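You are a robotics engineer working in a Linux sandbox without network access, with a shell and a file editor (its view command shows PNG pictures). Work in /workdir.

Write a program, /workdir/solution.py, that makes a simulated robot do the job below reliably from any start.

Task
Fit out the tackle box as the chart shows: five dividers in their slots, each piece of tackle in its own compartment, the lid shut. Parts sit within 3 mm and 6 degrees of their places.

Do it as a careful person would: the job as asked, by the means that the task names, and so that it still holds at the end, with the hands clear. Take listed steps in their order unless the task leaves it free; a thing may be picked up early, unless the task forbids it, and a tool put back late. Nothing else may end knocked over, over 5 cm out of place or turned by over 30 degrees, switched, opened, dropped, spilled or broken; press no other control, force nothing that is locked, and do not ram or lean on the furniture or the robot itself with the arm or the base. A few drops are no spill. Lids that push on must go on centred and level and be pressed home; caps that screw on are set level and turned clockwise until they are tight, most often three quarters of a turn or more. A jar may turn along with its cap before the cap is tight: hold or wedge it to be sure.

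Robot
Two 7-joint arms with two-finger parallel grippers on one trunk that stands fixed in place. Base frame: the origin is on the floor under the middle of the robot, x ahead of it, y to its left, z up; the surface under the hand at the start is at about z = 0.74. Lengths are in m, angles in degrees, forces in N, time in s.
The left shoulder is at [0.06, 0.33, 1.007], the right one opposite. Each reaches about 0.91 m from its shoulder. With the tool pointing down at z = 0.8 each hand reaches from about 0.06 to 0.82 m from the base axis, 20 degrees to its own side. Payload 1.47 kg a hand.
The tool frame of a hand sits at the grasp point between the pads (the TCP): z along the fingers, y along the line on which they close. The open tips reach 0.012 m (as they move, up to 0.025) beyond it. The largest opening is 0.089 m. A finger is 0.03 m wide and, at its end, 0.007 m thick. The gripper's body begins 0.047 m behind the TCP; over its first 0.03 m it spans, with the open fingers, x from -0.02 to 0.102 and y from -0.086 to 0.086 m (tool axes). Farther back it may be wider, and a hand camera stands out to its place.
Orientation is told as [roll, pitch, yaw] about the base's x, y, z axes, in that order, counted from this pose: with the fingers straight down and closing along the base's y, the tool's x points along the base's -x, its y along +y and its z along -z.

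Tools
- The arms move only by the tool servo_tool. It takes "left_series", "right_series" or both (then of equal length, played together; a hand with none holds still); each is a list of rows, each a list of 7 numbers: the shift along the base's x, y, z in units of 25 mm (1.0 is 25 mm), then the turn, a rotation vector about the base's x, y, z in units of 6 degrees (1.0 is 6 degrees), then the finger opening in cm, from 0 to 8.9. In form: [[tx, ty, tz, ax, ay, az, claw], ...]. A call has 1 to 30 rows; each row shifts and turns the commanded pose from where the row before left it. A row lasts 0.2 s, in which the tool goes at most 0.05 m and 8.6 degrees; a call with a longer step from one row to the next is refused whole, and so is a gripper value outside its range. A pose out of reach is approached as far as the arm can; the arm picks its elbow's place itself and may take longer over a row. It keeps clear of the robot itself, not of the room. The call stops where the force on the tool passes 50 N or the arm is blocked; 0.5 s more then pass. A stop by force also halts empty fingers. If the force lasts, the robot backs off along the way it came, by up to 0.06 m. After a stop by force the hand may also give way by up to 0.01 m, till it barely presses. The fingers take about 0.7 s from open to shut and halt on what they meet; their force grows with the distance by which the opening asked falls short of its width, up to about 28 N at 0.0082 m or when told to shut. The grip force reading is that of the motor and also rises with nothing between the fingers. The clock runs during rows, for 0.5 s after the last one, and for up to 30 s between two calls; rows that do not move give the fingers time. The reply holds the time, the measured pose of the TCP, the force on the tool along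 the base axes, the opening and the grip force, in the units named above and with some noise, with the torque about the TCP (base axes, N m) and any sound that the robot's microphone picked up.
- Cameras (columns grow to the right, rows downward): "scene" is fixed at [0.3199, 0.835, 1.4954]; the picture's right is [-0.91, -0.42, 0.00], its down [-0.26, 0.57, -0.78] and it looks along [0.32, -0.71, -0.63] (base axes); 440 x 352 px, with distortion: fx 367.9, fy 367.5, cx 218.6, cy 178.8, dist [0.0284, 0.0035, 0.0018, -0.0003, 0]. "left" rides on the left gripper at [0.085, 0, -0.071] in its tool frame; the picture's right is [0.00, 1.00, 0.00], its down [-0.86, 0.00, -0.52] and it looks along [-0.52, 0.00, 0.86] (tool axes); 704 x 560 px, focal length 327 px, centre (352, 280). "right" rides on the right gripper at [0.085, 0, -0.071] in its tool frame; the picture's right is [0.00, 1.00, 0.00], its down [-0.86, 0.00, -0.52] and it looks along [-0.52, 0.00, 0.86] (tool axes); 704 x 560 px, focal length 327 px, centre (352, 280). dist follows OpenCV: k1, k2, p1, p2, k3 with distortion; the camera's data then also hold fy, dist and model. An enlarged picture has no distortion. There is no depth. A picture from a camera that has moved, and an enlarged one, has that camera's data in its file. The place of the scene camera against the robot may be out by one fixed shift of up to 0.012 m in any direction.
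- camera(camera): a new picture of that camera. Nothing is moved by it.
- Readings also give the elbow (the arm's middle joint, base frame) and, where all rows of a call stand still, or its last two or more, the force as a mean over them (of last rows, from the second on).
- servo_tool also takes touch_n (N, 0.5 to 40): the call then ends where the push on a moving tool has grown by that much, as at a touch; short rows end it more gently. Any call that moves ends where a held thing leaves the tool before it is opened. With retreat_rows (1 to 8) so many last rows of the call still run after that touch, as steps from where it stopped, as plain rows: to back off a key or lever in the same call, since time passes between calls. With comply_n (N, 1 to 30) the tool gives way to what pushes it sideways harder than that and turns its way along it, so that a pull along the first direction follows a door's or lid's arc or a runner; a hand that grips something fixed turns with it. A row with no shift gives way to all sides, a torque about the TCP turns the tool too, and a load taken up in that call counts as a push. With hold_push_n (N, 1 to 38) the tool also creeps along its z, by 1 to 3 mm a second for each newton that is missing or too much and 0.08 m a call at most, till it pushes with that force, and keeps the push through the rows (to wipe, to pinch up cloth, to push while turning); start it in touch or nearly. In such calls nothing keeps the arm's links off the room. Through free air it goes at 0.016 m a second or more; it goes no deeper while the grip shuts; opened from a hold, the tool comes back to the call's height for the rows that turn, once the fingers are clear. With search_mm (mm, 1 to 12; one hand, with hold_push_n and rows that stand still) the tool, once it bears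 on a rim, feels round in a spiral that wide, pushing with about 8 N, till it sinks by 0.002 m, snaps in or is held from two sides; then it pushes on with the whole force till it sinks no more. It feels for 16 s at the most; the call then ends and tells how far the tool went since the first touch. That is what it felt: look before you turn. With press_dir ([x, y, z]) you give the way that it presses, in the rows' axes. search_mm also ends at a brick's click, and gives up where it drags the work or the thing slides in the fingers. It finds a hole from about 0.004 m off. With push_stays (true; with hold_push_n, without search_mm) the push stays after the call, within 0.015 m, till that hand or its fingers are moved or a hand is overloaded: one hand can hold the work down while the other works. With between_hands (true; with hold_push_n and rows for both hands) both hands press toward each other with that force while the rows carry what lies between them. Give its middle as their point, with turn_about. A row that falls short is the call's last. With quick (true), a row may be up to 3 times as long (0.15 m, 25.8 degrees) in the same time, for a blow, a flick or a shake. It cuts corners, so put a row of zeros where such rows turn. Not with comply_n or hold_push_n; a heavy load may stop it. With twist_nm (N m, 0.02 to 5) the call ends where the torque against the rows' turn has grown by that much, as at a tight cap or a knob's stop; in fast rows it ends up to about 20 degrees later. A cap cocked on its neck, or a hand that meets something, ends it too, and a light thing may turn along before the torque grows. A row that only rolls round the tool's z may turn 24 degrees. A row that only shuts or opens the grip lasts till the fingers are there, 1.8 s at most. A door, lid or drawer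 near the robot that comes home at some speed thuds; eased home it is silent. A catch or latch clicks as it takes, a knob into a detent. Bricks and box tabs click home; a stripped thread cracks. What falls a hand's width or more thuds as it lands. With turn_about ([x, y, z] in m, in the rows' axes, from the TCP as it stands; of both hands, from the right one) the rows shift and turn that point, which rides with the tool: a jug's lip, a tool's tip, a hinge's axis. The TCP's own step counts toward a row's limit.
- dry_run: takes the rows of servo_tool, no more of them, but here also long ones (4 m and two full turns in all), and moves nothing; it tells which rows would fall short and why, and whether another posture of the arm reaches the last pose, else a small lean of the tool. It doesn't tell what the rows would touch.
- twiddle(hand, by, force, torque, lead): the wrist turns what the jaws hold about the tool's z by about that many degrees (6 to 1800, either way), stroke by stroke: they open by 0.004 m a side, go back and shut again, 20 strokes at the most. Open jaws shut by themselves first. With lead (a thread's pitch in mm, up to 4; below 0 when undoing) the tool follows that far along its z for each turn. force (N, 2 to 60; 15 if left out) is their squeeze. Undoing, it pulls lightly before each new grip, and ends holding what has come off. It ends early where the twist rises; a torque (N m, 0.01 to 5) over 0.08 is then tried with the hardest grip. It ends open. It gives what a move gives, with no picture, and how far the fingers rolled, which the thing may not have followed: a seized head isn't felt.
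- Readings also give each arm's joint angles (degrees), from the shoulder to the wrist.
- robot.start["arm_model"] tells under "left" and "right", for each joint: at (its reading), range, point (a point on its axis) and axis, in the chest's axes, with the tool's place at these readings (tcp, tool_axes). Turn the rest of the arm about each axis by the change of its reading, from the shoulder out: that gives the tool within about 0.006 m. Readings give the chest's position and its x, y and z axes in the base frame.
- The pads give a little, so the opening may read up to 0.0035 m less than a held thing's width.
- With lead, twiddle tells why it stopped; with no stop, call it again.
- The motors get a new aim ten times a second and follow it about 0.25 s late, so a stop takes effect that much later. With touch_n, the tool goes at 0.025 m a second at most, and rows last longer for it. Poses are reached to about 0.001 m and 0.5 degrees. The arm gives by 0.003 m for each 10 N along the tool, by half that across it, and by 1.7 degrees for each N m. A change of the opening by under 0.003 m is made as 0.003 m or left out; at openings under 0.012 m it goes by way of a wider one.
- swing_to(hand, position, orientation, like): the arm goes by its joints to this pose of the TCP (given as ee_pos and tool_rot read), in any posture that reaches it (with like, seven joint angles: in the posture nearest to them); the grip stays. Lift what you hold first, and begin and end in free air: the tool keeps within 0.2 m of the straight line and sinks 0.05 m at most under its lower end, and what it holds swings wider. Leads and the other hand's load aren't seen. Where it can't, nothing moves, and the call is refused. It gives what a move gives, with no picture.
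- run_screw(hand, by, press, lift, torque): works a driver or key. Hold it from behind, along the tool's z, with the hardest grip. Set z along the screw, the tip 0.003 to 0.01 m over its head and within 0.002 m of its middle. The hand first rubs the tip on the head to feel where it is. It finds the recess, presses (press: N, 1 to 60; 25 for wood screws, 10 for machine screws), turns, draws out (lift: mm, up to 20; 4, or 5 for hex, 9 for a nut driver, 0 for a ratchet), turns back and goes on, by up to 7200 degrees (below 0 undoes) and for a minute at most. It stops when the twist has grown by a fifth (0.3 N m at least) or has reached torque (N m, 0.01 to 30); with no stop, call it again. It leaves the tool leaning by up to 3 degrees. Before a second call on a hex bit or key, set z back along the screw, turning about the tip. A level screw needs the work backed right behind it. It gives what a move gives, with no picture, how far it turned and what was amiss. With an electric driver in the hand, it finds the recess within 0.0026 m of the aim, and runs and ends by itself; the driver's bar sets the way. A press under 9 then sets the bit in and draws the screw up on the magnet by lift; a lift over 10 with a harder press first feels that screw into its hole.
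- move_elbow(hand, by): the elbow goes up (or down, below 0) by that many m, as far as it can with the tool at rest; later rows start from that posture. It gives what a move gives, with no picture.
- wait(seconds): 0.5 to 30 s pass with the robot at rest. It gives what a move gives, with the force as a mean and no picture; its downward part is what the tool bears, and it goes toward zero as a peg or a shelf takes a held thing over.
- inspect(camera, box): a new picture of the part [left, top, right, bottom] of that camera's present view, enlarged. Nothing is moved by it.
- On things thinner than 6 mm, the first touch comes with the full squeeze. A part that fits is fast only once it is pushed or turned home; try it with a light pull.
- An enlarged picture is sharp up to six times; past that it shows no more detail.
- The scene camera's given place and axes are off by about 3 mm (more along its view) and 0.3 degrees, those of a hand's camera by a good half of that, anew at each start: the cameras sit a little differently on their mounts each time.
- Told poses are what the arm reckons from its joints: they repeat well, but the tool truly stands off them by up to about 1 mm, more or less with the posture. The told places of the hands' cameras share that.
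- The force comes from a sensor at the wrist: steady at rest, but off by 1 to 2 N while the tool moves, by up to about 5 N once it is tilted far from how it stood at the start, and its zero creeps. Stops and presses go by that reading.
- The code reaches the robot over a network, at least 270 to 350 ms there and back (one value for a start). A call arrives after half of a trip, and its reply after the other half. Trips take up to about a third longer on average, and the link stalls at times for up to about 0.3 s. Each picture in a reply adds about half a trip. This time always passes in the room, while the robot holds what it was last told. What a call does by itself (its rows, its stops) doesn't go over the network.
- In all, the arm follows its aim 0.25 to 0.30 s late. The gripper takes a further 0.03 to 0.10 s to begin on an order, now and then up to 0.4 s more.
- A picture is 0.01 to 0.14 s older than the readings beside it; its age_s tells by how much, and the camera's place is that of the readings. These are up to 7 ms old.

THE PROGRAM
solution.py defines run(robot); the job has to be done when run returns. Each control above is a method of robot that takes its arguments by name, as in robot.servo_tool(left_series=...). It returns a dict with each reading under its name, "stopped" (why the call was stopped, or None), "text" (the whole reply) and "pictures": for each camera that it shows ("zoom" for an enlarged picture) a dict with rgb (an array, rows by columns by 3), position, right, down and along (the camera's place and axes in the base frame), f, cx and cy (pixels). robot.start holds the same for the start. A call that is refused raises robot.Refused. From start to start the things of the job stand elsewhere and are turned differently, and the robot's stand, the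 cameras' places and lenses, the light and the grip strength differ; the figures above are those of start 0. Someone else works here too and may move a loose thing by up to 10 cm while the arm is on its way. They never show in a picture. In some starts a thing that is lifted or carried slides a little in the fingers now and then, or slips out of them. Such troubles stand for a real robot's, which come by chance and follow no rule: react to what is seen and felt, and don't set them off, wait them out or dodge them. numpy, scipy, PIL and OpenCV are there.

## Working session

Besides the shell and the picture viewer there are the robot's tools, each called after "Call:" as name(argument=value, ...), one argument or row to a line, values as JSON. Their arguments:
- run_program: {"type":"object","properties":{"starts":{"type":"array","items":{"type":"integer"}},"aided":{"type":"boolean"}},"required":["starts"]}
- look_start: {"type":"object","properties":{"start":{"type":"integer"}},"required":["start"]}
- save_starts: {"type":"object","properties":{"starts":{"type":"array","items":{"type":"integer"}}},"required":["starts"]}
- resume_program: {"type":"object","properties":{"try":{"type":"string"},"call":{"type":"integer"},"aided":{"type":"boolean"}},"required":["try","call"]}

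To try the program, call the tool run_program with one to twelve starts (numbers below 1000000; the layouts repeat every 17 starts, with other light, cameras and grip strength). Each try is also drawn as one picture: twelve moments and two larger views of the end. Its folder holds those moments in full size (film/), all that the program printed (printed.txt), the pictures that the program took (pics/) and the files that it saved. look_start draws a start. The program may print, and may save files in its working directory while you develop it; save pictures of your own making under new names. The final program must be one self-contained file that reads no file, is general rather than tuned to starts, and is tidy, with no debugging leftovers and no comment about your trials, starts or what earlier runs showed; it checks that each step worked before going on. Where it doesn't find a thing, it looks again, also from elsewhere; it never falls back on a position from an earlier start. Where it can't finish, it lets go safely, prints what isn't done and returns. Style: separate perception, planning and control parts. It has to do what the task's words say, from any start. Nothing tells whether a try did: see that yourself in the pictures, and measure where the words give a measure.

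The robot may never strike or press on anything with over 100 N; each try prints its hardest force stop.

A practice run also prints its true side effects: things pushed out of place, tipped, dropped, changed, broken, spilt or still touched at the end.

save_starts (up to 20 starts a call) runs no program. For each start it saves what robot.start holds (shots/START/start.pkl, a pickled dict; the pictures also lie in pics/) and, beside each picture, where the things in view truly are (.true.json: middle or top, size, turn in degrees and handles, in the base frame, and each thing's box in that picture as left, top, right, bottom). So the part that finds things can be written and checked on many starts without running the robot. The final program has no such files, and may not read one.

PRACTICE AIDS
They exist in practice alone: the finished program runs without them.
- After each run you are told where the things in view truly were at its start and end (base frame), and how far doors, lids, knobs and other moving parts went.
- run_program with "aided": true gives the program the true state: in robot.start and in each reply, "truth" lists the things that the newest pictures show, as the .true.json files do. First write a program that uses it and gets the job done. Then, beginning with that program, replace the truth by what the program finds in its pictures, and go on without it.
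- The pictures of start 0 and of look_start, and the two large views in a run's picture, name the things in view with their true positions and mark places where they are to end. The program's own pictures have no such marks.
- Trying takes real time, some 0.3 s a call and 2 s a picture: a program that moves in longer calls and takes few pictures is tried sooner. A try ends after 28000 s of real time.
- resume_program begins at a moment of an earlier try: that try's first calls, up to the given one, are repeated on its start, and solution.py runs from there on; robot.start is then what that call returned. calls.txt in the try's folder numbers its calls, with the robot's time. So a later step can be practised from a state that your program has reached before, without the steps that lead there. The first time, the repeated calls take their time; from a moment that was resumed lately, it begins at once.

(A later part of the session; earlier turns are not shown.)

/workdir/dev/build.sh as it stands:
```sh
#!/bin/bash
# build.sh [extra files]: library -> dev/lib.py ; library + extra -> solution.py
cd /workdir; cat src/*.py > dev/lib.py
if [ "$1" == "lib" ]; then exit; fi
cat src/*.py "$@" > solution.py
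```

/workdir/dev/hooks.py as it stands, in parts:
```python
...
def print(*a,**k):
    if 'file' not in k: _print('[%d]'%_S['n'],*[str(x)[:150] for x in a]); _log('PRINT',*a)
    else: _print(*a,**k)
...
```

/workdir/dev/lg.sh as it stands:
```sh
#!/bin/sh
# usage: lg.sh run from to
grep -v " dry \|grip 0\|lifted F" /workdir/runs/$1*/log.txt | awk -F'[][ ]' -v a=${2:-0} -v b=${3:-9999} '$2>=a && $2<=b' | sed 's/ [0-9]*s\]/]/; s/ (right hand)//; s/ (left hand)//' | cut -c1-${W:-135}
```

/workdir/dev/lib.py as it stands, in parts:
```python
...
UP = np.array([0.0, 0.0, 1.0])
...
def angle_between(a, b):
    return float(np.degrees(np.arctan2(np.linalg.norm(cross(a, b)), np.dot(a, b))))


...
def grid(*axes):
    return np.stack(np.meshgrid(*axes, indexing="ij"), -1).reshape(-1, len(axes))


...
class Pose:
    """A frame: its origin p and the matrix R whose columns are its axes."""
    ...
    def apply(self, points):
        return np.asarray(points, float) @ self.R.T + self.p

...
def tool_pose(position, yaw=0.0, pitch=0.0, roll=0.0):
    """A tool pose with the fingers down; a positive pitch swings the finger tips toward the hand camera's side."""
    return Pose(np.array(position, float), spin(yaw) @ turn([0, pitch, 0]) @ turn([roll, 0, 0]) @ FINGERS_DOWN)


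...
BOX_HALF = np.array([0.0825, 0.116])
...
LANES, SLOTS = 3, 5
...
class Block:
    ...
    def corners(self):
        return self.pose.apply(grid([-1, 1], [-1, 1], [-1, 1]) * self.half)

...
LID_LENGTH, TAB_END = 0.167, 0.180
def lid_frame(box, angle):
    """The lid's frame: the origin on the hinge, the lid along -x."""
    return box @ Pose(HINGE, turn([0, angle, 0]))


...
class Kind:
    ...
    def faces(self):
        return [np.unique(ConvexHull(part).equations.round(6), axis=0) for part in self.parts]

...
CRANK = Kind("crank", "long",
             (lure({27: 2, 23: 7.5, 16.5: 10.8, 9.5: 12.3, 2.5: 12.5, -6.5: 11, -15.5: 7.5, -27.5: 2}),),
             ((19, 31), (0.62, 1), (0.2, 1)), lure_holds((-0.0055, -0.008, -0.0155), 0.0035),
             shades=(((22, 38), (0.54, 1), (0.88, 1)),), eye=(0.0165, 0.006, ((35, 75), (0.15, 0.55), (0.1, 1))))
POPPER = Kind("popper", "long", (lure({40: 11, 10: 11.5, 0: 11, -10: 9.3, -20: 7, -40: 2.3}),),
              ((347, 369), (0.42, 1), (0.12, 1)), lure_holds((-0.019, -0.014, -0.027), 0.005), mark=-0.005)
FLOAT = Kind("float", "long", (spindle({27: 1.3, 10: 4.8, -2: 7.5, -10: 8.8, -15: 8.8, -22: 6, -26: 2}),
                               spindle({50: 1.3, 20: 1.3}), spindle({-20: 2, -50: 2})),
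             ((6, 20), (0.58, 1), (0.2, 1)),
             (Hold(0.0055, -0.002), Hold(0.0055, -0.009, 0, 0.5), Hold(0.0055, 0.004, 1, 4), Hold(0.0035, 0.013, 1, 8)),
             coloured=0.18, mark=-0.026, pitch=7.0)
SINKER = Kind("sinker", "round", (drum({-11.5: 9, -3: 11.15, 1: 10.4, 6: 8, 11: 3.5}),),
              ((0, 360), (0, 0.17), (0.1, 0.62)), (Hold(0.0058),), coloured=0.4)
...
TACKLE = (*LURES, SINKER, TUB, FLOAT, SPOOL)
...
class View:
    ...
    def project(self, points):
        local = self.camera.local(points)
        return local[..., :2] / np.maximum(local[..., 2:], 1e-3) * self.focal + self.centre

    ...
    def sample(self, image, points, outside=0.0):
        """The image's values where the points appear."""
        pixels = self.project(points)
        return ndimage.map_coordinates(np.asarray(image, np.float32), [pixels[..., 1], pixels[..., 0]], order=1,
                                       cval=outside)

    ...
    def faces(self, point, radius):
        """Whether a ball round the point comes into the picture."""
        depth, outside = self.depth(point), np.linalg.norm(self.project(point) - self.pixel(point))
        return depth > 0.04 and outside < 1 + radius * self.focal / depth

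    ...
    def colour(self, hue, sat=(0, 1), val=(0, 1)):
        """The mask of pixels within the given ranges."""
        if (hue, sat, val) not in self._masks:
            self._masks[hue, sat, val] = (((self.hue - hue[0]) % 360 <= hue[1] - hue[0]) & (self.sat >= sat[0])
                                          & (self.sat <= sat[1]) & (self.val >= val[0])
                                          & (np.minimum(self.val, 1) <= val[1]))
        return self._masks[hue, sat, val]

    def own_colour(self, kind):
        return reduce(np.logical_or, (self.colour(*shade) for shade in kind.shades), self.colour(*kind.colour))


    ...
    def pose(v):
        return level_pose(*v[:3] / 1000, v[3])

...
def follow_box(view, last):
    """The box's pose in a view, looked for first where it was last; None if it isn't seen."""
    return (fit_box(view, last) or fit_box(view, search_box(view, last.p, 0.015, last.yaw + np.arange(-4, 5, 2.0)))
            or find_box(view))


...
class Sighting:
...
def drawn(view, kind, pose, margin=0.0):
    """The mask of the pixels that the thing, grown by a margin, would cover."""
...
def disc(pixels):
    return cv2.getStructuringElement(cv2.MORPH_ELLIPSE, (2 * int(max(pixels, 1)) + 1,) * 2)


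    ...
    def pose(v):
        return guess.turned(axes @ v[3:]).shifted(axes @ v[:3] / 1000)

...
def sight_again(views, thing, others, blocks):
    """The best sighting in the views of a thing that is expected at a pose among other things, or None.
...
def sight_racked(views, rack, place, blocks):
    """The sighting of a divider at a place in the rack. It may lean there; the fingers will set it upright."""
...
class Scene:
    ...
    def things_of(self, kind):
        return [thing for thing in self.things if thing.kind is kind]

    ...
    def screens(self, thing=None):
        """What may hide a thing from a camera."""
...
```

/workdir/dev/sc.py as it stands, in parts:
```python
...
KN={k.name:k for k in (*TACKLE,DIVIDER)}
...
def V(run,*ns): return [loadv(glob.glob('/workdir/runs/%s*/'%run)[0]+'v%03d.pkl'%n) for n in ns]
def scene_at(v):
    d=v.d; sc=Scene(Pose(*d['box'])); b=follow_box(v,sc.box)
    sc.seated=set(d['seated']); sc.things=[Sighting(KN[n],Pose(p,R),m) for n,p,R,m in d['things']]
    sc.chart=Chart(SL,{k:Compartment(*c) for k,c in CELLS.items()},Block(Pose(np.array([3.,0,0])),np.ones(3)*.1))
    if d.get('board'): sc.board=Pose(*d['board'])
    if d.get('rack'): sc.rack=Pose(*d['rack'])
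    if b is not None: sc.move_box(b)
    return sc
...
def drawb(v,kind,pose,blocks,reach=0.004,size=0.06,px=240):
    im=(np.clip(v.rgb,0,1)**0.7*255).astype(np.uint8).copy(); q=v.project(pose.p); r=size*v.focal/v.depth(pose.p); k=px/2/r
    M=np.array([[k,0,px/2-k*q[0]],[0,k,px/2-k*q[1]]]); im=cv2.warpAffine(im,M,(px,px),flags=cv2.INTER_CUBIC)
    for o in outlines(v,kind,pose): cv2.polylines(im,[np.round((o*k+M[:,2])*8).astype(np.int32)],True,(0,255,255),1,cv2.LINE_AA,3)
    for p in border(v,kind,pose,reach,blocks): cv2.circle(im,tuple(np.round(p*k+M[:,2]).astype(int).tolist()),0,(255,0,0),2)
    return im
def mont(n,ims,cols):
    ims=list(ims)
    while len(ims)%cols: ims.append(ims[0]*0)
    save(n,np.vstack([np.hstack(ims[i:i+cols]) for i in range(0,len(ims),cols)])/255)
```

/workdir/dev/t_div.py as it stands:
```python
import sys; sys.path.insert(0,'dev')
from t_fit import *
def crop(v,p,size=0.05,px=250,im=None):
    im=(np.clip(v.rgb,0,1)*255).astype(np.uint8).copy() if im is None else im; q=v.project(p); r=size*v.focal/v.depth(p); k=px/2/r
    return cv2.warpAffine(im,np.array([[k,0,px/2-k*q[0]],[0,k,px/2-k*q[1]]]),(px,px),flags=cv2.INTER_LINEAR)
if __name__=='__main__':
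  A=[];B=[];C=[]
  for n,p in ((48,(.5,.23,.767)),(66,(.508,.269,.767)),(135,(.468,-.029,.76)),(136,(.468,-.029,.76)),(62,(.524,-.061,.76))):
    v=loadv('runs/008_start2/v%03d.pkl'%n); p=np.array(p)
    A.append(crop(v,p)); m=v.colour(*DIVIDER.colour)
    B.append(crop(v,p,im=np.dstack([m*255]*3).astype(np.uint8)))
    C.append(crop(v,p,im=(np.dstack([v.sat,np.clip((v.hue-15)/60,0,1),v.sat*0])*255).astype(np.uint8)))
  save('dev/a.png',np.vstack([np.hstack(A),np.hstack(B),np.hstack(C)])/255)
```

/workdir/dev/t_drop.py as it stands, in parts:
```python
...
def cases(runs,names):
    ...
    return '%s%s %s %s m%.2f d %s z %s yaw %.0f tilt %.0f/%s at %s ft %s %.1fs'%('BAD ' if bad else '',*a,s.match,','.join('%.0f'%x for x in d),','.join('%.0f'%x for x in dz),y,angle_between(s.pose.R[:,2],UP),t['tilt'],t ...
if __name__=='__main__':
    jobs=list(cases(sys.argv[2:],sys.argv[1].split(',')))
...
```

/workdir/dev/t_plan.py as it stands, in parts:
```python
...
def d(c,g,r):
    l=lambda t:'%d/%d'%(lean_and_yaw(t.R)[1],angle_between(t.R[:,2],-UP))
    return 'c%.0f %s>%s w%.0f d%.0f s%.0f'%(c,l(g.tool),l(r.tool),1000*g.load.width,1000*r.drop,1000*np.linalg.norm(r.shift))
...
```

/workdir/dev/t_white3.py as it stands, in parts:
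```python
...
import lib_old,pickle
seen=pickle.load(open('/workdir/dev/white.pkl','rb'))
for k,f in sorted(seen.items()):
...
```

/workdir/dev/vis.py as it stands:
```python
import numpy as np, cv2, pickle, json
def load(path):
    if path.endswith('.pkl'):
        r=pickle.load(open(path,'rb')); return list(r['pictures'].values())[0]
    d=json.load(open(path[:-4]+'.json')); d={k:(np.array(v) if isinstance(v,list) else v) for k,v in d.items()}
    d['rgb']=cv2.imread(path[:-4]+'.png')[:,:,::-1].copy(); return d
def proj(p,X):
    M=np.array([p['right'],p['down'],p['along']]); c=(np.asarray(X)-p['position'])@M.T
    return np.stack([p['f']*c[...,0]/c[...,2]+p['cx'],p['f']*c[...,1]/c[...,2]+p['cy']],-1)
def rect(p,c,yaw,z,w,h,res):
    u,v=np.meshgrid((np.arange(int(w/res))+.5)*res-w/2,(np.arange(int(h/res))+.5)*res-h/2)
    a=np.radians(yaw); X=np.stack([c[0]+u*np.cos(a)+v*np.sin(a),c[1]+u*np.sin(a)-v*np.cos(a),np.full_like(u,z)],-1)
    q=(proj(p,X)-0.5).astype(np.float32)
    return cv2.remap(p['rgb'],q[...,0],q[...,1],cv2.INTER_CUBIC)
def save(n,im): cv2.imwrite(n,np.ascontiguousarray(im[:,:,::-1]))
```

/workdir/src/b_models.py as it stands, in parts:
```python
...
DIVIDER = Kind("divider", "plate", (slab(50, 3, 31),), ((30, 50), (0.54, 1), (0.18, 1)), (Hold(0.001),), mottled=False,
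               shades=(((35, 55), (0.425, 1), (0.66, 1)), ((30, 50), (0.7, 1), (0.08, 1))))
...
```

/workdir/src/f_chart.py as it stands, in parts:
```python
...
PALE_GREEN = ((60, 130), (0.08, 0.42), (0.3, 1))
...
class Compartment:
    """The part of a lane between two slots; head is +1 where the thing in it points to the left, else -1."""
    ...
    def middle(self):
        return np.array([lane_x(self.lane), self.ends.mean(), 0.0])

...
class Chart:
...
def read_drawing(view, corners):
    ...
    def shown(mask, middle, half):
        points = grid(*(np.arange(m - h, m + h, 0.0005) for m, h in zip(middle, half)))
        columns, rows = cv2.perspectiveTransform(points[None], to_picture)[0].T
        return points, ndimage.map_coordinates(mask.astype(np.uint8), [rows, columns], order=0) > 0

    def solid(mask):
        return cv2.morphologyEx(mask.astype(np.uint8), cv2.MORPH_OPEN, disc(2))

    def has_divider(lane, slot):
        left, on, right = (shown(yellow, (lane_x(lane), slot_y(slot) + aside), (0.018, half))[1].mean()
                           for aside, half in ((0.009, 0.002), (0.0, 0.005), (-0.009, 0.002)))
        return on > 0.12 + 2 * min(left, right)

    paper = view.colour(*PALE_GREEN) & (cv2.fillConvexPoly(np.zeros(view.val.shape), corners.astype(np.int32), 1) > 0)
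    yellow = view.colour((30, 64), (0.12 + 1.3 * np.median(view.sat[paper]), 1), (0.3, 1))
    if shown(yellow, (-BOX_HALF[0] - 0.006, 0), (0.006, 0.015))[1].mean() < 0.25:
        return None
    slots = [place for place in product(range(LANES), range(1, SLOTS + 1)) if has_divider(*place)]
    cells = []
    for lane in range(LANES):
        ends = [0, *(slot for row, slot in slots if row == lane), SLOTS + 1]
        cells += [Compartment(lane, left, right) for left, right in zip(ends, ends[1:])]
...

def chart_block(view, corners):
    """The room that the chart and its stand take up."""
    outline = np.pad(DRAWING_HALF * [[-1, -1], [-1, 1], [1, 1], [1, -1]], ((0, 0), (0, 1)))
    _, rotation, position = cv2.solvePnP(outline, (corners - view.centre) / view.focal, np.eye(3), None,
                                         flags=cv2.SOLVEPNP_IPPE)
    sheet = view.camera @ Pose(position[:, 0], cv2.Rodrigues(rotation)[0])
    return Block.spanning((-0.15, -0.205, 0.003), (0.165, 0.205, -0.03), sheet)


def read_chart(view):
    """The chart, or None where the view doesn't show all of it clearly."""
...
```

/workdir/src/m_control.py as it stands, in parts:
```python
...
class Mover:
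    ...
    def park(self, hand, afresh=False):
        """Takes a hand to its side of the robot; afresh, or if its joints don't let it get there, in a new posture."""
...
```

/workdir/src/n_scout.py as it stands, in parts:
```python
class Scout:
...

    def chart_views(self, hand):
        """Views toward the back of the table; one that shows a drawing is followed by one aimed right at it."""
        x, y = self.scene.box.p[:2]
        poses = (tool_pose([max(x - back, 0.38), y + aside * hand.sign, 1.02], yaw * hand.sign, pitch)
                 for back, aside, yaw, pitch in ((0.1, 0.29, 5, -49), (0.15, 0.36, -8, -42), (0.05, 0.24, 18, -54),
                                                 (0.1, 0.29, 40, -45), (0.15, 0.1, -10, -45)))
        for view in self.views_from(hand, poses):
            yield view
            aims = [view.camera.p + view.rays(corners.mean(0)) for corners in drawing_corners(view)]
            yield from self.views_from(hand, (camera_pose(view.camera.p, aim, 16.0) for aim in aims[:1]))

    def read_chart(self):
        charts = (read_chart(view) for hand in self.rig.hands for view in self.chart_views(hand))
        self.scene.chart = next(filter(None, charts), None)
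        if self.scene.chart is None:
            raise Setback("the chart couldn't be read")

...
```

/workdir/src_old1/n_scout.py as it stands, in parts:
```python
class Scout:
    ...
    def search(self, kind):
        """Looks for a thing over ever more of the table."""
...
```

```bash
cd /workdir; python3 - <<'E'
import sys; sys.path.insert(0,'/workdir/dev'); from ed import *
s=open('src/f_chart.py').read()
a=s.index('    paper = view.colour(*PALE_GREEN) &'); b=s.index('def chart_block')
s=s[:a]+'''    def leftward(kind, ink, cell):
        """Above 0 where a thing's head is drawn to the left: its eye, the popper's blunt end, not the float's tip."""
        area = cell.middle[:2], cell.half - 0.002
        points, body = shown(ink, *area)
        spread = (points - points[body].mean(0)) / points[body].std(0)
        if kind is POPPER:
            return -np.mean(spread[body, 1] ** 3)
        if kind is FLOAT:
            return -np.sum(shown(view.colour((0, 35), (0.35, 1)), *area)[1] * (points[:, 1] - cell.middle[1]))
        dark = shown(view.val < 0.6 * np.median(view.val[ink > 0]), *area)[1]
        return np.sum(spread[dark & (np.linalg.norm(spread, axis=1) < 1.7), 1])

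    inside = cv2.fillConvexPoly(np.zeros(view.val.shape), corners.astype(np.int32), 1) > 0
    level, tint = np.median(view.val[inside]), np.median(view.sat[inside & view.colour(*PALE_GREEN)])
    yellow = view.colour((30, 64), (0.12 + 1.3 * tint, 1), (0.3, 1))
    if shown(yellow, (-BOX_HALF[0] - 0.006, 0), (0.006, 0.015))[1].mean() < 0.25:
        return None
    slots = [place for place in product(range(LANES), range(1, SLOTS + 1)) if has_divider(*place)]
    cells = []
    for lane in range(LANES):
        ends = [0, *(slot for row, slot in slots if row == lane), SLOTS + 1]
        cells += [Compartment(lane, left, right) for left, right in zip(ends, ends[1:])]
    plain = {FLOAT: (view.val > 0.8 * level) & (view.sat < 0.2) & ~view.colour((50, 140), (0.6 * tint, 1)),
             SINKER: (view.val < 0.82 * level) & (view.sat < 0.25) & ~view.colour(*PALE_GREEN),
             CRANK: view.colour((19, 52), (0.4, 1), (0.2, 1))}
    inks = [solid(plain.get(kind, view.colour(*kind.colour))) for kind in TACKLE]
    areas = np.array([[shown(ink, cell.middle[:2], cell.half - 0.002)[1].sum() for cell in cells] for ink in inks])
    kinds, places = linear_sum_assignment(-np.sqrt(areas))
    if len(kinds) < len(TACKLE) or areas[kinds, places].min() < 150:
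        return None
    return slots, {kind: replace(cells[place], head=1 if leftward(kind, ink, cells[place]) >= 0 else -1)
                   for kind, ink, place in zip(TACKLE, inks, places)}


'''+s[b:]
open('src/f_chart.py','w').write(s)
sub('src/n_scout.py','''    def chart_views(self, hand):
        """Views toward the back of the table; one that shows a drawing is followed by one aimed right at it."""
        x, y = self.scene.box.p[:2]
        poses = (tool_pose([max(x - back, 0.38), y + aside * hand.sign, 1.02], yaw * hand.sign, pitch)
''','''    def chart_views(self, hand, side):
        """Views toward the back of the table on one side; where a drawing shows, one aimed right at it follows."""
        self.mover.park(hand.other)
        x, y = self.scene.box.p[:2]
        poses = (tool_pose([max(x - back, 0.38), y + aside * side, 1.02], yaw * side, pitch)
''')
sub('src/n_scout.py','''        charts = (read_chart(view) for hand in self.rig.hands for view in self.chart_views(hand))
''','''        charts = (read_chart(view) for across, hand in product((1, -1), self.rig.hands)
                  for view in self.chart_views(hand, across * hand.sign))
''')
E
dev/build.sh lib; python3 dev/t_chart.py; awk 'length>120' src/*.py; sed -n '/^class Mover/,$p' src/m_control.py
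```

```text
27:++|++|++|.+|++  28:+|+|+|+|+  29:+|+|+|+|+  31:+|+|+|+|+  32:+|+|+|.|+  33:+|+|+|.|+  11:+|+|+|+|+  28:+|+|+|+|+  11:+|+|+|+|+  15:+|+|+|+|+  35:+|+|+|+|+  37:+|+|+|+|+  45:++|++|++|..|++  49:+|+|+|.|+  102:+|+|+|+|+  104:+|+|+|+|+  106:+|+|+|+|+  107:+|+|+|+|+  108:+|+|+|+|+  109:+|+|+|+|+  114:+|+|+|+|+  115:+|+|+|+|+  120:+|+|+|+|+  122:+|+|+|+|+  127:+|+|+|+|+  128:+|+|+|+|+  129:+|+|+|.|+  130:+|+|+|+|+    134:+|+|+|.|+  135:+|+|+|+|+  133:++.++|+++++|.+..+|.....|++.++  200:+|+|+|+|+  205:+|+|+|+|+  220:++.+++.+.+|++.+++.+.+|.+..++.+..|..........|++.+++.+.+  246:+|+|+|+|+  250:+|+|+|+|+  285:+|+|+|.|+  289:+|+|+|.|+
class Mover:
    """Takes the hands from place to place round what stands on the table."""

    def __init__(self, rig, scene):
        self.rig, self.scene = rig, scene

    def route(self, hand, goal, gap):
        obstacles = self.scene.obstacles() + [block.grown(0.015) for block in hand.other.blocks]
        return plan_route(hand.reach, hand.pose, hand.wound_yaw, goal, max(gap, hand.gap), obstacles, hand.load)

    def travel(self, hand, goal, gap=None):
        """Takes a hand to a goal; if it doesn't get there, again with its partner parked, then from a new posture."""
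        gap = hand.asked_gap if gap is None else gap
        self.make_room(hand, goal)
        for number in range(3):
            route = self.route(hand, goal, gap)
            stopped = hand.move(*route, gap=gap) if route else "it has no free way"
            hand.check_load()
            shift, angle = hand.pose.apart(goal)
            if shift < 0.004 and angle < 3:
                return
            if number == 0 and hand.other.load is None:
                self.park(hand.other)
            elif number == 1 and route:
                self.park(hand, afresh=True)
        raise Setback(f"the {hand.side} hand didn't arrive: {stopped}")

    def travel_to_any(self, hand, goals, gap):
        """Goes to the first of the goals that the arm can reach, and gives its number."""
        for afresh, (number, goal) in product((False, True), enumerate(goals)):
            if afresh and number == 0:
                self.park(hand, afresh)
            self.make_room(hand, goal)
            route = self.route(hand, goal, gap)
            if route and hand.can_reach(*route):
                self.travel(hand, goal, gap)
                return number
        raise Setback(f"the {hand.side} hand can't get where it should")

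    @staticmethod
    def is_in_the_way(other, hand, goal):
        """Whether the other hand, at a pose, would hinder a hand at its goal."""
        return (hand.sign * (other.p[1] - goal.p[1]) > -0.08
                or hand_clearance(goal, WIDE_OPEN, hand_blocks(other, WIDE_OPEN), 0.06) < 0.05)

    def make_room(self, hand, goal):
        if hand.other.load is None and self.is_in_the_way(hand.other.pose, hand, goal):
            self.park(hand.other)

    @staticmethod
    def home(hand):
        return tool_pose([0.36, 0.46 * hand.sign, 1.0], 40 * hand.sign)

    def is_parked(self, hand):
        return hand.pose.apart(self.home(hand))[0] < 0.02

    def park(self, hand, afresh=False):
        """Takes a hand to its side of the robot; afresh, or if its joints don't let it get there, in a new posture."""
        home = self.home(hand)
        if not self.is_parked(hand):
            hand.move(*(self.route(hand, home, hand.asked_gap) or [hand.pose.raised(0.1), home]))
        if not self.is_parked(hand):
            hand.move(hand.pose.at_height(max(hand.pose.p[2], home.p[2])))
        if (afresh or not self.is_parked(hand)) and hand.pose.p[2] > home.p[2] - 0.1:
            self.rig.call("swing_to", hand=hand.side, position=home.p.tolist(), like=HOME_JOINTS,
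                          orientation=[0.0, 0.0, float(lean_and_yaw(home.R)[1])])

    def unwind(self, hand):
        """Brings the elbow back over the arm's line, from which it drifts until the shoulder's joint is at its end."""
        if abs(hand.reading("joint angles")[2]) > 55:
            self.park(hand, afresh=True)

    def is_posted(self, hand, bearings):
        return any(hand.pose.apart(post)[0] < 0.04 for post in watch_posts(self.scene.box, hand.sign, bearings))

    def post(self, hand, bearings):
        """Brings a hand to where its camera watches the box."""
        if not self.is_posted(hand, bearings):
            self.travel_to_any(hand, watch_posts(self.scene.box, hand.sign, bearings), WIDE_OPEN)

    def stand_by(self, hand, goal, bearings):
        """Has the other hand watch the box, or park if it would hinder this hand's way to a goal there."""
        posts = watch_posts(self.scene.box, hand.other.sign, bearings)
        if posts and not self.is_in_the_way(posts[0], hand, goal):
            self.post(hand.other, bearings)
        else:
            self.park(hand.other)
```

```bash
cd /workdir; grep -n "^DIVIDER =" -A6 src/b_models.py; cat > dev/t220b.py <<'E'
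from sc import *
ims=[]
for n in (103,124,133,211,238):
    v=V('044_start220',n)[0]; sc=scene_at(v); th=min(sc.things_of(DIVIDER),key=lambda t:np.linalg.norm((t.pose.p-v.d['tool'][0])[:2]))
    s=sight_racked([v],sc.rack,th.pose,sc.screens()); m=drawn(v,DIVIDER,s.pose); m&=cv2.erode(m.astype(np.uint8),disc(2))>0
    print(n,round(s.match,2),*[np.percentile(a[m],[10,50,90]).round(2) for a in (v.hue,v.sat,v.val)],v.own_colour(DIVIDER)[m].mean().round(2))
    ims.append(drawb(v,DIVIDER,s.pose,sc.screens(),px=300))
    v2=V('044_start220',n)[0]; v2.rgb=v2.rgb*v.own_colour(DIVIDER)[...,None]; ims.append(drawb(v2,DIVIDER,s.pose,sc.screens(),px=300))
mont('dev/a.png',ims[::2]+ims[1::2],5)
E
python3 dev/t220b.py; cat dev/t_rack.py | head -30
```

```text
259:DIVIDER = Kind("divider", "plate", (slab(50, 3, 31),), ((30, 50), (0.54, 1), (0.18, 1)), (Hold(0.001),), mottled=False,
260-               shades=(((35, 55), (0.425, 1), (0.66, 1)), ((30, 50), (0.7, 1), (0.08, 1))))
261-SHINING_EDGE = ((36, 66), (0.12, 1), (0.6, 1))
262-DIVIDER_COUNT = 5
263-DRAWING_HALF = np.array([0.1125, 0.16])
264-TABLE_WOOD = ((14, 30), (0.12, 0.65), (0.12, 1))
265-LIGHT_WOOD = ((30, 45), (0.15, 1), (0.15, 1))
103 0.73 [35.35 53.91 55.63] [0.44 0.49 0.82] [0.55 0.94 0.94] 0.78
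124 0.37 [36.33 58.99 59.8 ] [0.41 0.47 0.82] [0.59 0.94 0.94] 0.35
133 0.67 [39.14 53.89 55.14] [0.64 0.67 0.78] [0.89 0.94 0.94] 0.85
211 0.87 [36.4  48.25 51.01] [0.47 0.49 0.84] [0.5  0.91 0.94] 1.0
238 0.35 [35.64 56.32 59.87] [0.42 0.46 0.77] [0.53 0.93 0.95] 0.43
from sc import *
import re,sys
# all confirm views of racked dividers in the runs: match by sight_racked at occupied and empty places
for run in sys.argv[1:]:
    log=open(glob.glob('/workdir/runs/%s*/log.txt'%run)[0]).read().split('\n')
    for i,l in enumerate(log):
        if ' confirm ' in l and any('choose divider' in x for x in log[max(0,i-4):i]):
            n=int(re.match(r'\[(\d+)',l).group(1))
            try: v=V(run,n)[0]
            except Exception as e: continue
            sc=scene_at(v)
            rack=follow_board([v],RACK,sc.rack,sc.screens())
            tool=Pose(*v.d['tool']); place=min(rack_places(rack),key=lambda p:np.linalg.norm((p.p-tool.p)[:2]))
            out=[]
            for p in rack_places(rack):
                t=truth_of([v],DIVIDER,p.p); there=t and np.linalg.norm(np.array(t['centre'])-p.p)<.012
                out.append('%s%.2f%s'%('*' if p.apart(place)[0]<.01 else '',sight_racked([v],rack,p,sc.screens()).match,'D%d'%t['tilt'] if there else ''))
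            print(run,n,l.split('confirm')[1][:6],' '.join(out))
```

View /workdir/dev/a.png

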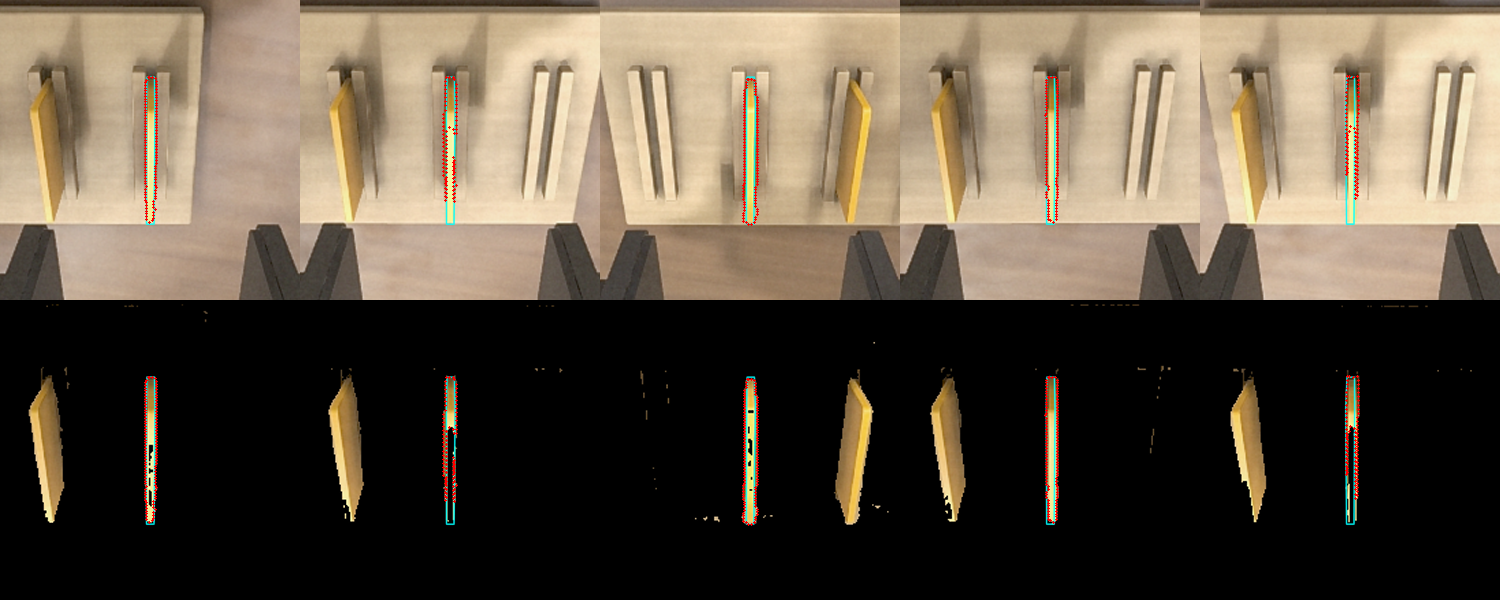

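```bash
cd /workdir; sed -n 1,14p dev/data.py; cat dev/t_seat.py | head -30; python3 - <<'E'
import sys; sys.path.insert(0,'/workdir/dev'); from ed import *
sub('src/b_models.py','''               shades=(((35, 55), (0.425, 1), (0.66, 1)), ((30, 50), (0.7, 1), (0.08, 1))))''','''               shades=(((35, 55), (0.425, 1), (0.66, 1)), ((30, 50), (0.7, 1), (0.08, 1)),
                       ((50, 62), (0.36, 1), (0.78, 1))))''')
E
dev/build.sh lib; python3 dev/t220b.py
```

```text
import sys,glob,pickle; sys.path.insert(0,'/workdir/dev')
from lib import *
from vis import load
def loadv(f):
    d=pickle.load(open(f,'rb'))
    if 'white' in d: w=d['white']
    else:
        s=int(f.split('_start')[1].split('/')[0]); n=f.split('/')[-1]
        w=white_point(load(f'/workdir/shots/{s}/pics/000_'+('left' if n.startswith(('Ls','div','hover','heldL')) else 'right')+'.png'))
    if 'hands' in d: hands=[Block(Pose(p,R),h) for p,R,h in d['hands']]
    else: hands=[b.moved(Pose(*d['tool'])) for b in finger_blocks(d['gap'])+body_blocks(d['gap'])]
    v=View(d['pic'],d.get('side'),Pose(),w,hands); v.d=d; return v
def tr(v,name):
    r=[t for t in v.d['truth'] if name in t['name']]; return r[0] if r else None
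from t_drop import *
# is_seated per single view, against the truth, over all views of some runs
def f(a):
    run,n=a; v=V(run,n)[0]
    if not v.d['truth'] or not v.d['box']: return []
    sc=scene_at(v); b=[t for t in v.d['truth'] if t['name']=='tackle box']; out=[]
    if not b or np.linalg.norm(np.array(b[0]['centre'][:2])-sc.box.p[:2])>.004 or v.d['load']: return []
    lid=[t.get('now') for t in v.d['truth'] if 'lid' in t['name']]
    if lid and lid[0]<110: return []
    for sl in SL:
        seat=divider_seat(sc.box,*sl)
        if not v.faces(seat.p,0.) or v.depth(seat.p)>.25: continue
        t=truth_of([v],DIVIDER,seat.p); there=bool(t and np.linalg.norm(np.array(t['centre'])-seat.p)<.004)
        sc2=scene_at(v) ; sc2.seated.discard(sl)
        edge=seat.apply(grid(np.linspace(-0.018, 0.018, 9), [0.0], [DIVIDER.half[2]]))
        if (~v.hidden(v.project(edge),v.depth(edge)-.004,sc2.screens())).sum()>4: out.append((run,n,sl,there or sl in sc.seated,is_seated([v],seat,sc2.screens())))
    return out
jobs=[(r,int(os.path.basename(x)[1:-4])) for r in sys.argv[1:] for x in sorted(glob.glob('runs/%s/v???.pkl'%r))[10:110:2]]
with mp.Pool(2) as p: R=sum(p.map(f,jobs),[])
from collections import Counter
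print(Counter(r[3:] for r in R)); print([(r[0][-2:],r[1],r[2],r[3]) for r in R if r[3]!=r[4]][:40])
103 0.75 [35.35 53.91 55.63] [0.44 0.49 0.82] [0.55 0.94 0.94] 1.0
124 0.75 [36.33 58.96 59.8 ] [0.41 0.47 0.82] [0.59 0.94 0.94] 1.0
133 0.69 [39.14 53.89 55.14] [0.64 0.67 0.78] [0.89 0.94 0.94] 1.0
211 0.87 [36.4  48.25 51.01] [0.47 0.49 0.84] [0.5  0.91 0.94] 1.0
238 0.85 [35.57 56.18 59.87] [0.42 0.46 0.78] [0.52 0.93 0.95] 1.0
```

```bash
cd /workdir; python3 - <<'E'
import sys; sys.path.insert(0,'/workdir/dev'); from ed import *
sub('dev/data.py','''    if 'white' in d: w=d['white']''','''    import os; g=float(os.environ.get('GAIN',1))
    if g!=1: d['pic']['rgb']=np.clip(d['pic']['rgb']*g,0,255).astype(np.uint8)
    if 'white' in d: w=d['white']''')
E
cat > dev/t_gain.py <<'E'
from t_drop import *
from collections import Counter
names=[k.name for k in TACKLE]+['divider']
def boxes(a):
    v=V(*a)[0]
    if not v.d['box'] or not v.faces(v.d['box'][0],0) : return None
    return follow_box(v,Pose(*v.d['box'])) is not None
if __name__=='__main__':
    jobs=list(cases(sys.argv[1:],names))
    with mp.Pool(2) as p:
        R=p.map(one,jobs)
        B=p.map(boxes,[(r,int(f[-7:-4])) for r in sys.argv[1:] for f in sorted(glob.glob('runs/%s/v???.pkl'%r))[::5]])
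    print('gain',os.environ.get('GAIN'),len(R),'cases; box',Counter(B))
    for r in R:
        if r.startswith('BAD') or 'NONE' in r or float(re.search(r' m(\d\.\d+)',r)[1])<.6: print('  ',r.replace('_start','_')[:120])
E
(GAIN=1 python3 dev/t_gain.py 044_start250 044_start205 044_start220 044_start133; GAIN=1.2 python3 dev/t_gain.py 044_start250 044_start205 044_start220 044_start133) > /tmp/gain.txt 2>&1; cat /tmp/gain.txt
```

```text
gain 1 84 cases; box Counter({True: 95, None: 33, False: 5})
   BAD 044_250 float [338, 341] m0.81 d -0,1,-0 z 7,-11 yaw 1 tilt 8/11 at [0.434, -0.383, 0.751] ft [0.733, 0.77] 0.8s
   BAD 044_250 float [359, 362] m0.77 d -1,-1,-1 z 10,-7 yaw -0 tilt 7/19 at [0.511, 0.042, 0.752] ft [0.734, 0.769] 1.9s
   BAD 044_205 divider [56, 59] m0.89 d -3,-1,-6 z 0,-13 yaw 0 tilt 90/116 at [0.566, 0.109, 0.748] ft [0.74, 0.756] 0.8s
   BAD 044_205 divider [62, 65] m0.89 d -3,-1,-6 z 0,-13 yaw 0 tilt 90/116 at [0.566, 0.109, 0.748] ft [0.74, 0.756] 0.6s
   BAD 044_205 popper [330, 333] m0.88 d -1,-2,-1 z 5,-7 yaw -1 tilt 0/139 at [0.608, -0.193, 0.749] ft [0.735, 0.763] 0.6s
   BAD 044_205 popper [353, 356] m0.86 d -1,-1,-1 z 5,-7 yaw -1 tilt 0/139 at [0.588, -0.038, 0.753] ft [0.739, 0.767] 1.2s
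   BAD 044_205 sinker [384, 387] m0.61 d -2,4,0 z -0,-1 yaw 0 tilt 0/0 at [0.588, -0.115, 0.755] ft [0.744, 0.767] 2.1s
   BAD 044_205 float [420, 423] m0.82 d -0,-1,-1 z 11,-11 yaw 1 tilt 7/33 at [0.703, -0.292, 0.749] ft [0.729, 0.769] 0.3s
   BAD 044_205 float [444, 447] m0.78 d -0,-0,-1 z 10,-7 yaw -0 tilt 7/19 at [0.536, -0.001, 0.752] ft [0.734, 0.769] 2.1s
   BAD 044_205 leader spool [451, 454] m0.92 d -1,-0,-0 z 5,-6 yaw 0 tilt 32/34 at [0.68, -0.417, 0.758] ft [0.735, 0.782] 
   044_220 sinker [448, 451] m0.57 d -2,2,0 z -0,-1 yaw 0 tilt 0/0 at [0.583, -0.126, 0.755] ft [0.744, 0.767] 2.2s
   BAD 044_220 bead tub [477, 480] m0.87 d -3,3,4 z -0,8 yaw 0 tilt 26/0 at [0.521, 0.062, 0.755] ft [0.744, 0.766] 1.2s
   BAD 044_220 bead tub [490, 493] m0.76 d -2,-1,4 z -0,10 yaw 0 tilt 35/0 at [0.521, 0.063, 0.755] ft [0.744, 0.766] 2.7s
   BAD 044_220 float [530, 534] m0.82 d -1,1,-0 z 10,-7 yaw -0 tilt 7/19 at [0.749, -0.36, 0.748] ft [0.73, 0.765] 0.6s
   BAD 044_220 float [554, 557] m0.79 d -2,0,-1 z 10,-7 yaw -0 tilt 7/19 at [0.523, -0.016, 0.752] ft [0.734, 0.769] 1.5s
   BAD 044_133 sinker [329, 332] m0.58 d -3,5,0 z -0,-1 yaw 0 tilt 0/0 at [0.55, -0.078, 0.755] ft [0.744, 0.767] 2.3s
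   BAD 044_133 float [379, 382] m0.83 d -1,-1,-0 z 10,-7 yaw -0 tilt 7/19 at [0.471, -0.47, 0.748] ft [0.73, 0.765] 0.6s
   BAD 044_133 float [403, 406] m0.73 d -0,-1,-1 z 10,-7 yaw 1 tilt 7/19 at [0.481, 0.027, 0.752] ft [0.734, 0.769] 1.7s
gain 1.2 84 cases; box Counter({True: 95, None: 33, False: 5})
   BAD 044_250 float [338, 341] m0.86 d -1,1,-0 z 7,-11 yaw 1 tilt 8/11 at [0.434, -0.383, 0.751] ft [0.733, 0.77] 0.7s
   BAD 044_250 float [359, 362] m0.77 d -1,-1,-1 z 10,-7 yaw -0 tilt 7/19 at [0.511, 0.042, 0.752] ft [0.734, 0.769] 2.0s
   BAD 044_205 divider [56, 59] m0.89 d -3,-1,-6 z 0,-13 yaw 0 tilt 90/116 at [0.566, 0.109, 0.748] ft [0.74, 0.756] 0.8s
   BAD 044_205 divider [62, 65] m0.89 d -2,-2,-6 z 0,-13 yaw 0 tilt 90/116 at [0.566, 0.109, 0.748] ft [0.74, 0.756] 0.6s
   BAD 044_205 popper [330, 333] m0.88 d -1,-2,-1 z 5,-7 yaw 0 tilt 0/139 at [0.608, -0.193, 0.749] ft [0.735, 0.763] 0.6s
   BAD 044_205 popper [353, 356] m0.86 d -1,-1,-1 z 5,-7 yaw -1 tilt 0/139 at [0.588, -0.038, 0.753] ft [0.739, 0.767] 1.2s
   BAD 044_205 sinker [384, 387] m0.61 d -3,4,0 z -0,-1 yaw 0 tilt 0/0 at [0.588, -0.115, 0.755] ft [0.744, 0.767] 2.1s
   044_205 float [420, 423] NONE
   BAD 044_205 float [444, 447] m0.78 d -0,-0,-1 z 10,-7 yaw -1 tilt 7/19 at [0.536, -0.001, 0.752] ft [0.734, 0.769] 2.2s
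   BAD 044_205 leader spool [451, 454] m0.91 d -0,-0,-0 z 5,-6 yaw 0 tilt 31/34 at [0.68, -0.417, 0.758] ft [0.735, 0.782] 
   044_220 sinker [448, 451] m0.54 d -2,3,0 z -0,-1 yaw 0 tilt 0/0 at [0.583, -0.126, 0.755] ft [0.744, 0.767] 2.8s
   BAD 044_220 bead tub [477, 480] m0.84 d -3,3,4 z -0,8 yaw 0 tilt 26/0 at [0.521, 0.062, 0.755] ft [0.744, 0.766] 1.2s
   BAD 044_220 float [530, 534] m0.81 d -1,1,-0 z 10,-7 yaw -0 tilt 7/19 at [0.749, -0.36, 0.748] ft [0.73, 0.765] 0.8s
   BAD 044_220 float [554, 557] m0.80 d -2,0,-1 z 10,-7 yaw -0 tilt 7/19 at [0.523, -0.016, 0.752] ft [0.734, 0.769] 2.3s
   BAD 044_133 sinker [329, 332] m0.58 d -3,5,0 z -0,-1 yaw 0 tilt 0/0 at [0.55, -0.078, 0.755] ft [0.744, 0.767] 2.1s
   BAD 044_133 float [379, 382] m0.83 d -1,-0,-0 z 10,-7 yaw -0 tilt 7/19 at [0.471, -0.47, 0.748] ft [0.73, 0.765] 0.6s
   BAD 044_133 float [403, 406] m0.74 d -0,-1,-1 z 10,-7 yaw 1 tilt 7/19 at [0.481, 0.027, 0.752] ft [0.734, 0.769] 2.3s
```

```bash
cd /workdir; W=170 dev/lg.sh 044_start205 44 125 | grep -v "grip\|lifted"; echo; W=170 dev/lg.sh 044_start205 520 560; echo; W=150 dev/lg.sh 044_start285 325 400 | grep -v reply
```

```text
[46] choose divider 7s left 566,141,791 y-180 l0 open 21/3.0 -> 592,-97,783 y180 l0 drop 0 shift 0
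[48] confirm True m0.69 err -1,1,1 yaw 0 tilt 0/0
[53]   reply ['stopped in row 6: the held thing left the tool; the commanded pose is now the measured one']
[53] PRINT Setback: the divider slipped out.
[59] inspect True divider m0.89 err -3,-1,-6 yaw 14 tilt 90/116  [56, 59]
[59] choose divider 0s None
[59] choose divider 0s None
[59] choose divider 0s None
[59] drag divider False 3 562,107,838 y-90 l0 0s
[59] drag divider False 3 592,-262,933 y90 l44 0s
[59] PRINT Setback: no way to take the divider was found.
[65] inspect True divider m0.89 err -3,-1,-6 yaw 14 tilt 90/116  [62, 65]
[65] choose divider 0s None
[65] choose divider 0s None
[65] choose divider 0s None
[65] drag divider False 3 567,109,845 y180 l1 0s
[65] drag divider False 3 592,-261,933 y90 l44 0s
[65] PRINT Setback: no way to take the divider was found.
[71] inspect True divider m0.89 err -3,-1,-6 yaw 14 tilt 90/116  [68, 71]
[71] choose divider 0s None
[71] choose divider 0s None
[71] choose divider 0s None
[71] drag divider False 3 564,108,842 y-90 l0 0s
[71] drag divider False 3 592,-262,933 y90 l44 0s
[71] PRINT Setback: no way to take the divider was found.
[77] inspect True divider m0.89 err -2,-1,-6 yaw 14 tilt 90/116  [74, 77]
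[77] choose divider 0s None
[77] choose divider 0s None
[77] choose divider 0s None
[77] drag divider False 3 566,110,847 y180 l0 0s
[77] drag divider False 3 592,-262,933 y90 l44 0s
[77] PRINT Setback: no way to take the divider was found.
[83] inspect True divider m0.91 err 1,1,3 yaw 9 tilt 84/116  [80, 83]
[83] choose divider 0s None
[83] choose divider 0s None
[86] choose divider 4s left 563,119,779 y-80 l34 open 62/50.0 -> 472,-20,769 y-180 l28 drop 0 shift 0
[88] confirm False m0.91 err 1,1,3 yaw 9 tilt 84/116
[88] PRINT Setback: the divider has moved.
[94] inspect True divider m0.94 err -0,1,0 yaw 0 tilt 65/116  [91, 94]
[94] choose divider 0s None
[94] choose divider 0s None
[94] choose divider 0s None
[100]   reply ["stopped in row 8: the force on the tool changed by as much as was asked; the commanded pose now lies on the row's li
[102] PRINT drag divider True 2 526,123,832 y180 l0 6s
[108] inspect True divider m0.93 err 0,1,1 yaw -0 tilt 61/116  [105, 108]
[108] choose divider 0s None
[109] choose divider 0s left 532,118,775 y-90 l1 open 68/50.0 -> 441,-20,775 y-179 l61 drop 0 shift 0
[111] confirm True m0.91 err 0,1,1 yaw -0 tilt 61/116
[116] picked gap 0.05
[118]   reply ["stopped in row 6: the force on the tool changed by as much as was asked; the commanded pose now lies on the row's li
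[118] let go 441,-20,777 y-179 l61 drop 0 F [-0.4, -0.4, 1.2]
[120] PRINT set down divider 460,-20,758

[521] inspect True minnow m0.85 err 1,-2,-1 yaw -0 tilt 0/0 OFF 2,1 y1 [518, 521]
[528] slot (0, 1) True err -1,-1,-0 yaw 1 tilt 0/0
[528] slot (0, 4) True err -1,-1,-0 yaw -0 tilt 0/0
[528] slot (1, 2) True err -1,-1,-0 yaw -0 tilt 0/0
[528] slot (1, 5) True err -1,-1,-0 yaw 1 tilt 0/180
[528] slot (2, 3) True err -0,-1,-0 yaw -0 tilt 0/0
[532] lid 35.75 []
[532] PRINT Setback: the lid is out of reach.
[534] lid 125.0 []
[542]   reply ['heard: click']
[548] lid 0.0 [-0.0]
[555] PRINT The tackle box is fitted out and shut.

[328] picked gap 0.025
[333] in_hand True err 1,-0,-0 yaw 0 tilt 7/7 moved 0.0mm 0.0deg gap 0.025
[334] let go 596,167,799 y81 l15 drop 9 F [0.6, 0.0, -0.3]
[344] inspect True bead tub m0.75 err -1,-3,4 yaw 0 tilt 27/0 OFF -5,-1 y6 [341, 344]
[351] PRINT drag bead tub True 1 588,165,849 y-180 l0 4s
[357] inspect True bead tub m0.69 err -2,-4,5 yaw 0 tilt 43/0 OFF -6,-2 y14 [354, 357]
[361] choose bead tub 5s left 596,175,805 y39 l52 open 31/12.9 -> 594,143,803 y81 l9 drop 9 shift 0
[364] confirm True m0.73 err -2,-4,5 yaw 0 tilt 43/0
[370] PRINT Setback: the fingers missed the bead tub.
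[376] inspect True bead tub m0.74 err 1,-1,-0 yaw 0 tilt 0/0 OFF -3,2 y-80 [373, 376]
[384] PRINT drag bead tub True 1 596,170,844 y180 l0 6s
[390] inspect True bead tub m0.66 err -1,-3,2 yaw 0 tilt 16/0 OFF -2,-2 y-81 [387, 390]
[397] inspect True float m0.79 err -1,0,-0 yaw 0 tilt 7/19  [393, 397]
[399] unwound right -22,-29,-1,139,-1,70,-163
```

```bash
cd /workdir; ls runs/044_start205/v5[23]*.pkl | tr '\n' ' '; cat > dev/t_lid2.py <<'E'
from sc import *
ns=[int(f[-7:-4]) for f in sorted(glob.glob('runs/044_start205/v53[1-4].pkl'))]
vs=V('044_start205',*ns); ims=[]
tab = grid(np.linspace(-TAB_END + 0.002, -LID_LENGTH - 0.002, 4), np.linspace(-0.017, 0.017, 9), [0.002])
for n,v in zip(ns,vs):
    box=Pose(*v.d['box']); im=(np.clip(v.rgb,0,1)*255).astype(np.uint8).copy()
    pts=np.array([lid_frame(box,a).apply(tab) for a in range(131)]); sh=v.sample(v.own_colour(DIVIDER),pts).mean(1)
    for p in v.project(pts[::3].mean(1)): cv2.circle(im,tuple(int(x) for x in p),1,(255,0,0),-1)
    print(n,v.side,[(a,round(float(s),2)) for a,s in enumerate(sh) if s>.3][:30]); ims.append(im)
mont('dev/a.png',ims[:2],2)
ims=[]
for run,name,ns in (('044_start205','divider',[56,59]),('044_start220','bead tub',[477,480]),('044_start285','bead tub',[354,357])):
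    kind=KN[name]; vs=V(run,*ns); sc=scene_at(vs[-1]); th=min(sc.things_of(kind),key=lambda t:np.linalg.norm((t.pose.p-vs[-1].d['tool'][0])[:2])); bl=sc.screens(th)
    s=sight_again(vs,th,sc.things,bl); ims+=[drawb(v,kind,s.pose,bl,size=.04,px=290) for v in vs]; print(name,s.match,angle_between(s.pose.R[:,2],UP))
mont('dev/b.png',ims,6)
E
python3 dev/t_lid2.py
```

```text
runs/044_start205/v521.pkl runs/044_start205/v524.pkl runs/044_start205/v528.pkl runs/044_start205/v531.pkl runs/044_start205/v532.pkl runs/044_start205/v533.pkl runs/044_start205/v534.pkl runs/044_start205/v538.pkl runs/044_start205/v539.pkl 531 left [(122, 0.39), (123, 0.54), (124, 0.77), (125, 0.94), (126, 0.75), (127, 0.59), (128, 0.39)]
532 right [(4, 0.5), (5, 0.72), (6, 0.9), (7, 0.84), (8, 0.59), (9, 0.36), (124, 0.43), (125, 0.46), (126, 0.37)]
533 left [(122, 0.38), (123, 0.52), (124, 0.77), (125, 0.94), (126, 0.74), (127, 0.59), (128, 0.38)]
534 right [(4, 0.49), (5, 0.71), (6, 0.9), (7, 0.85), (8, 0.59), (9, 0.36), (123, 0.4), (124, 0.53), (125, 0.57), (126, 0.41), (127, 0.3)]
divider 0.9228239123177668 73.79129108088358
bead tub 0.8746493118172595 25.67802646588364
bead tub 0.6244717953135432 43.21120284543218
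```

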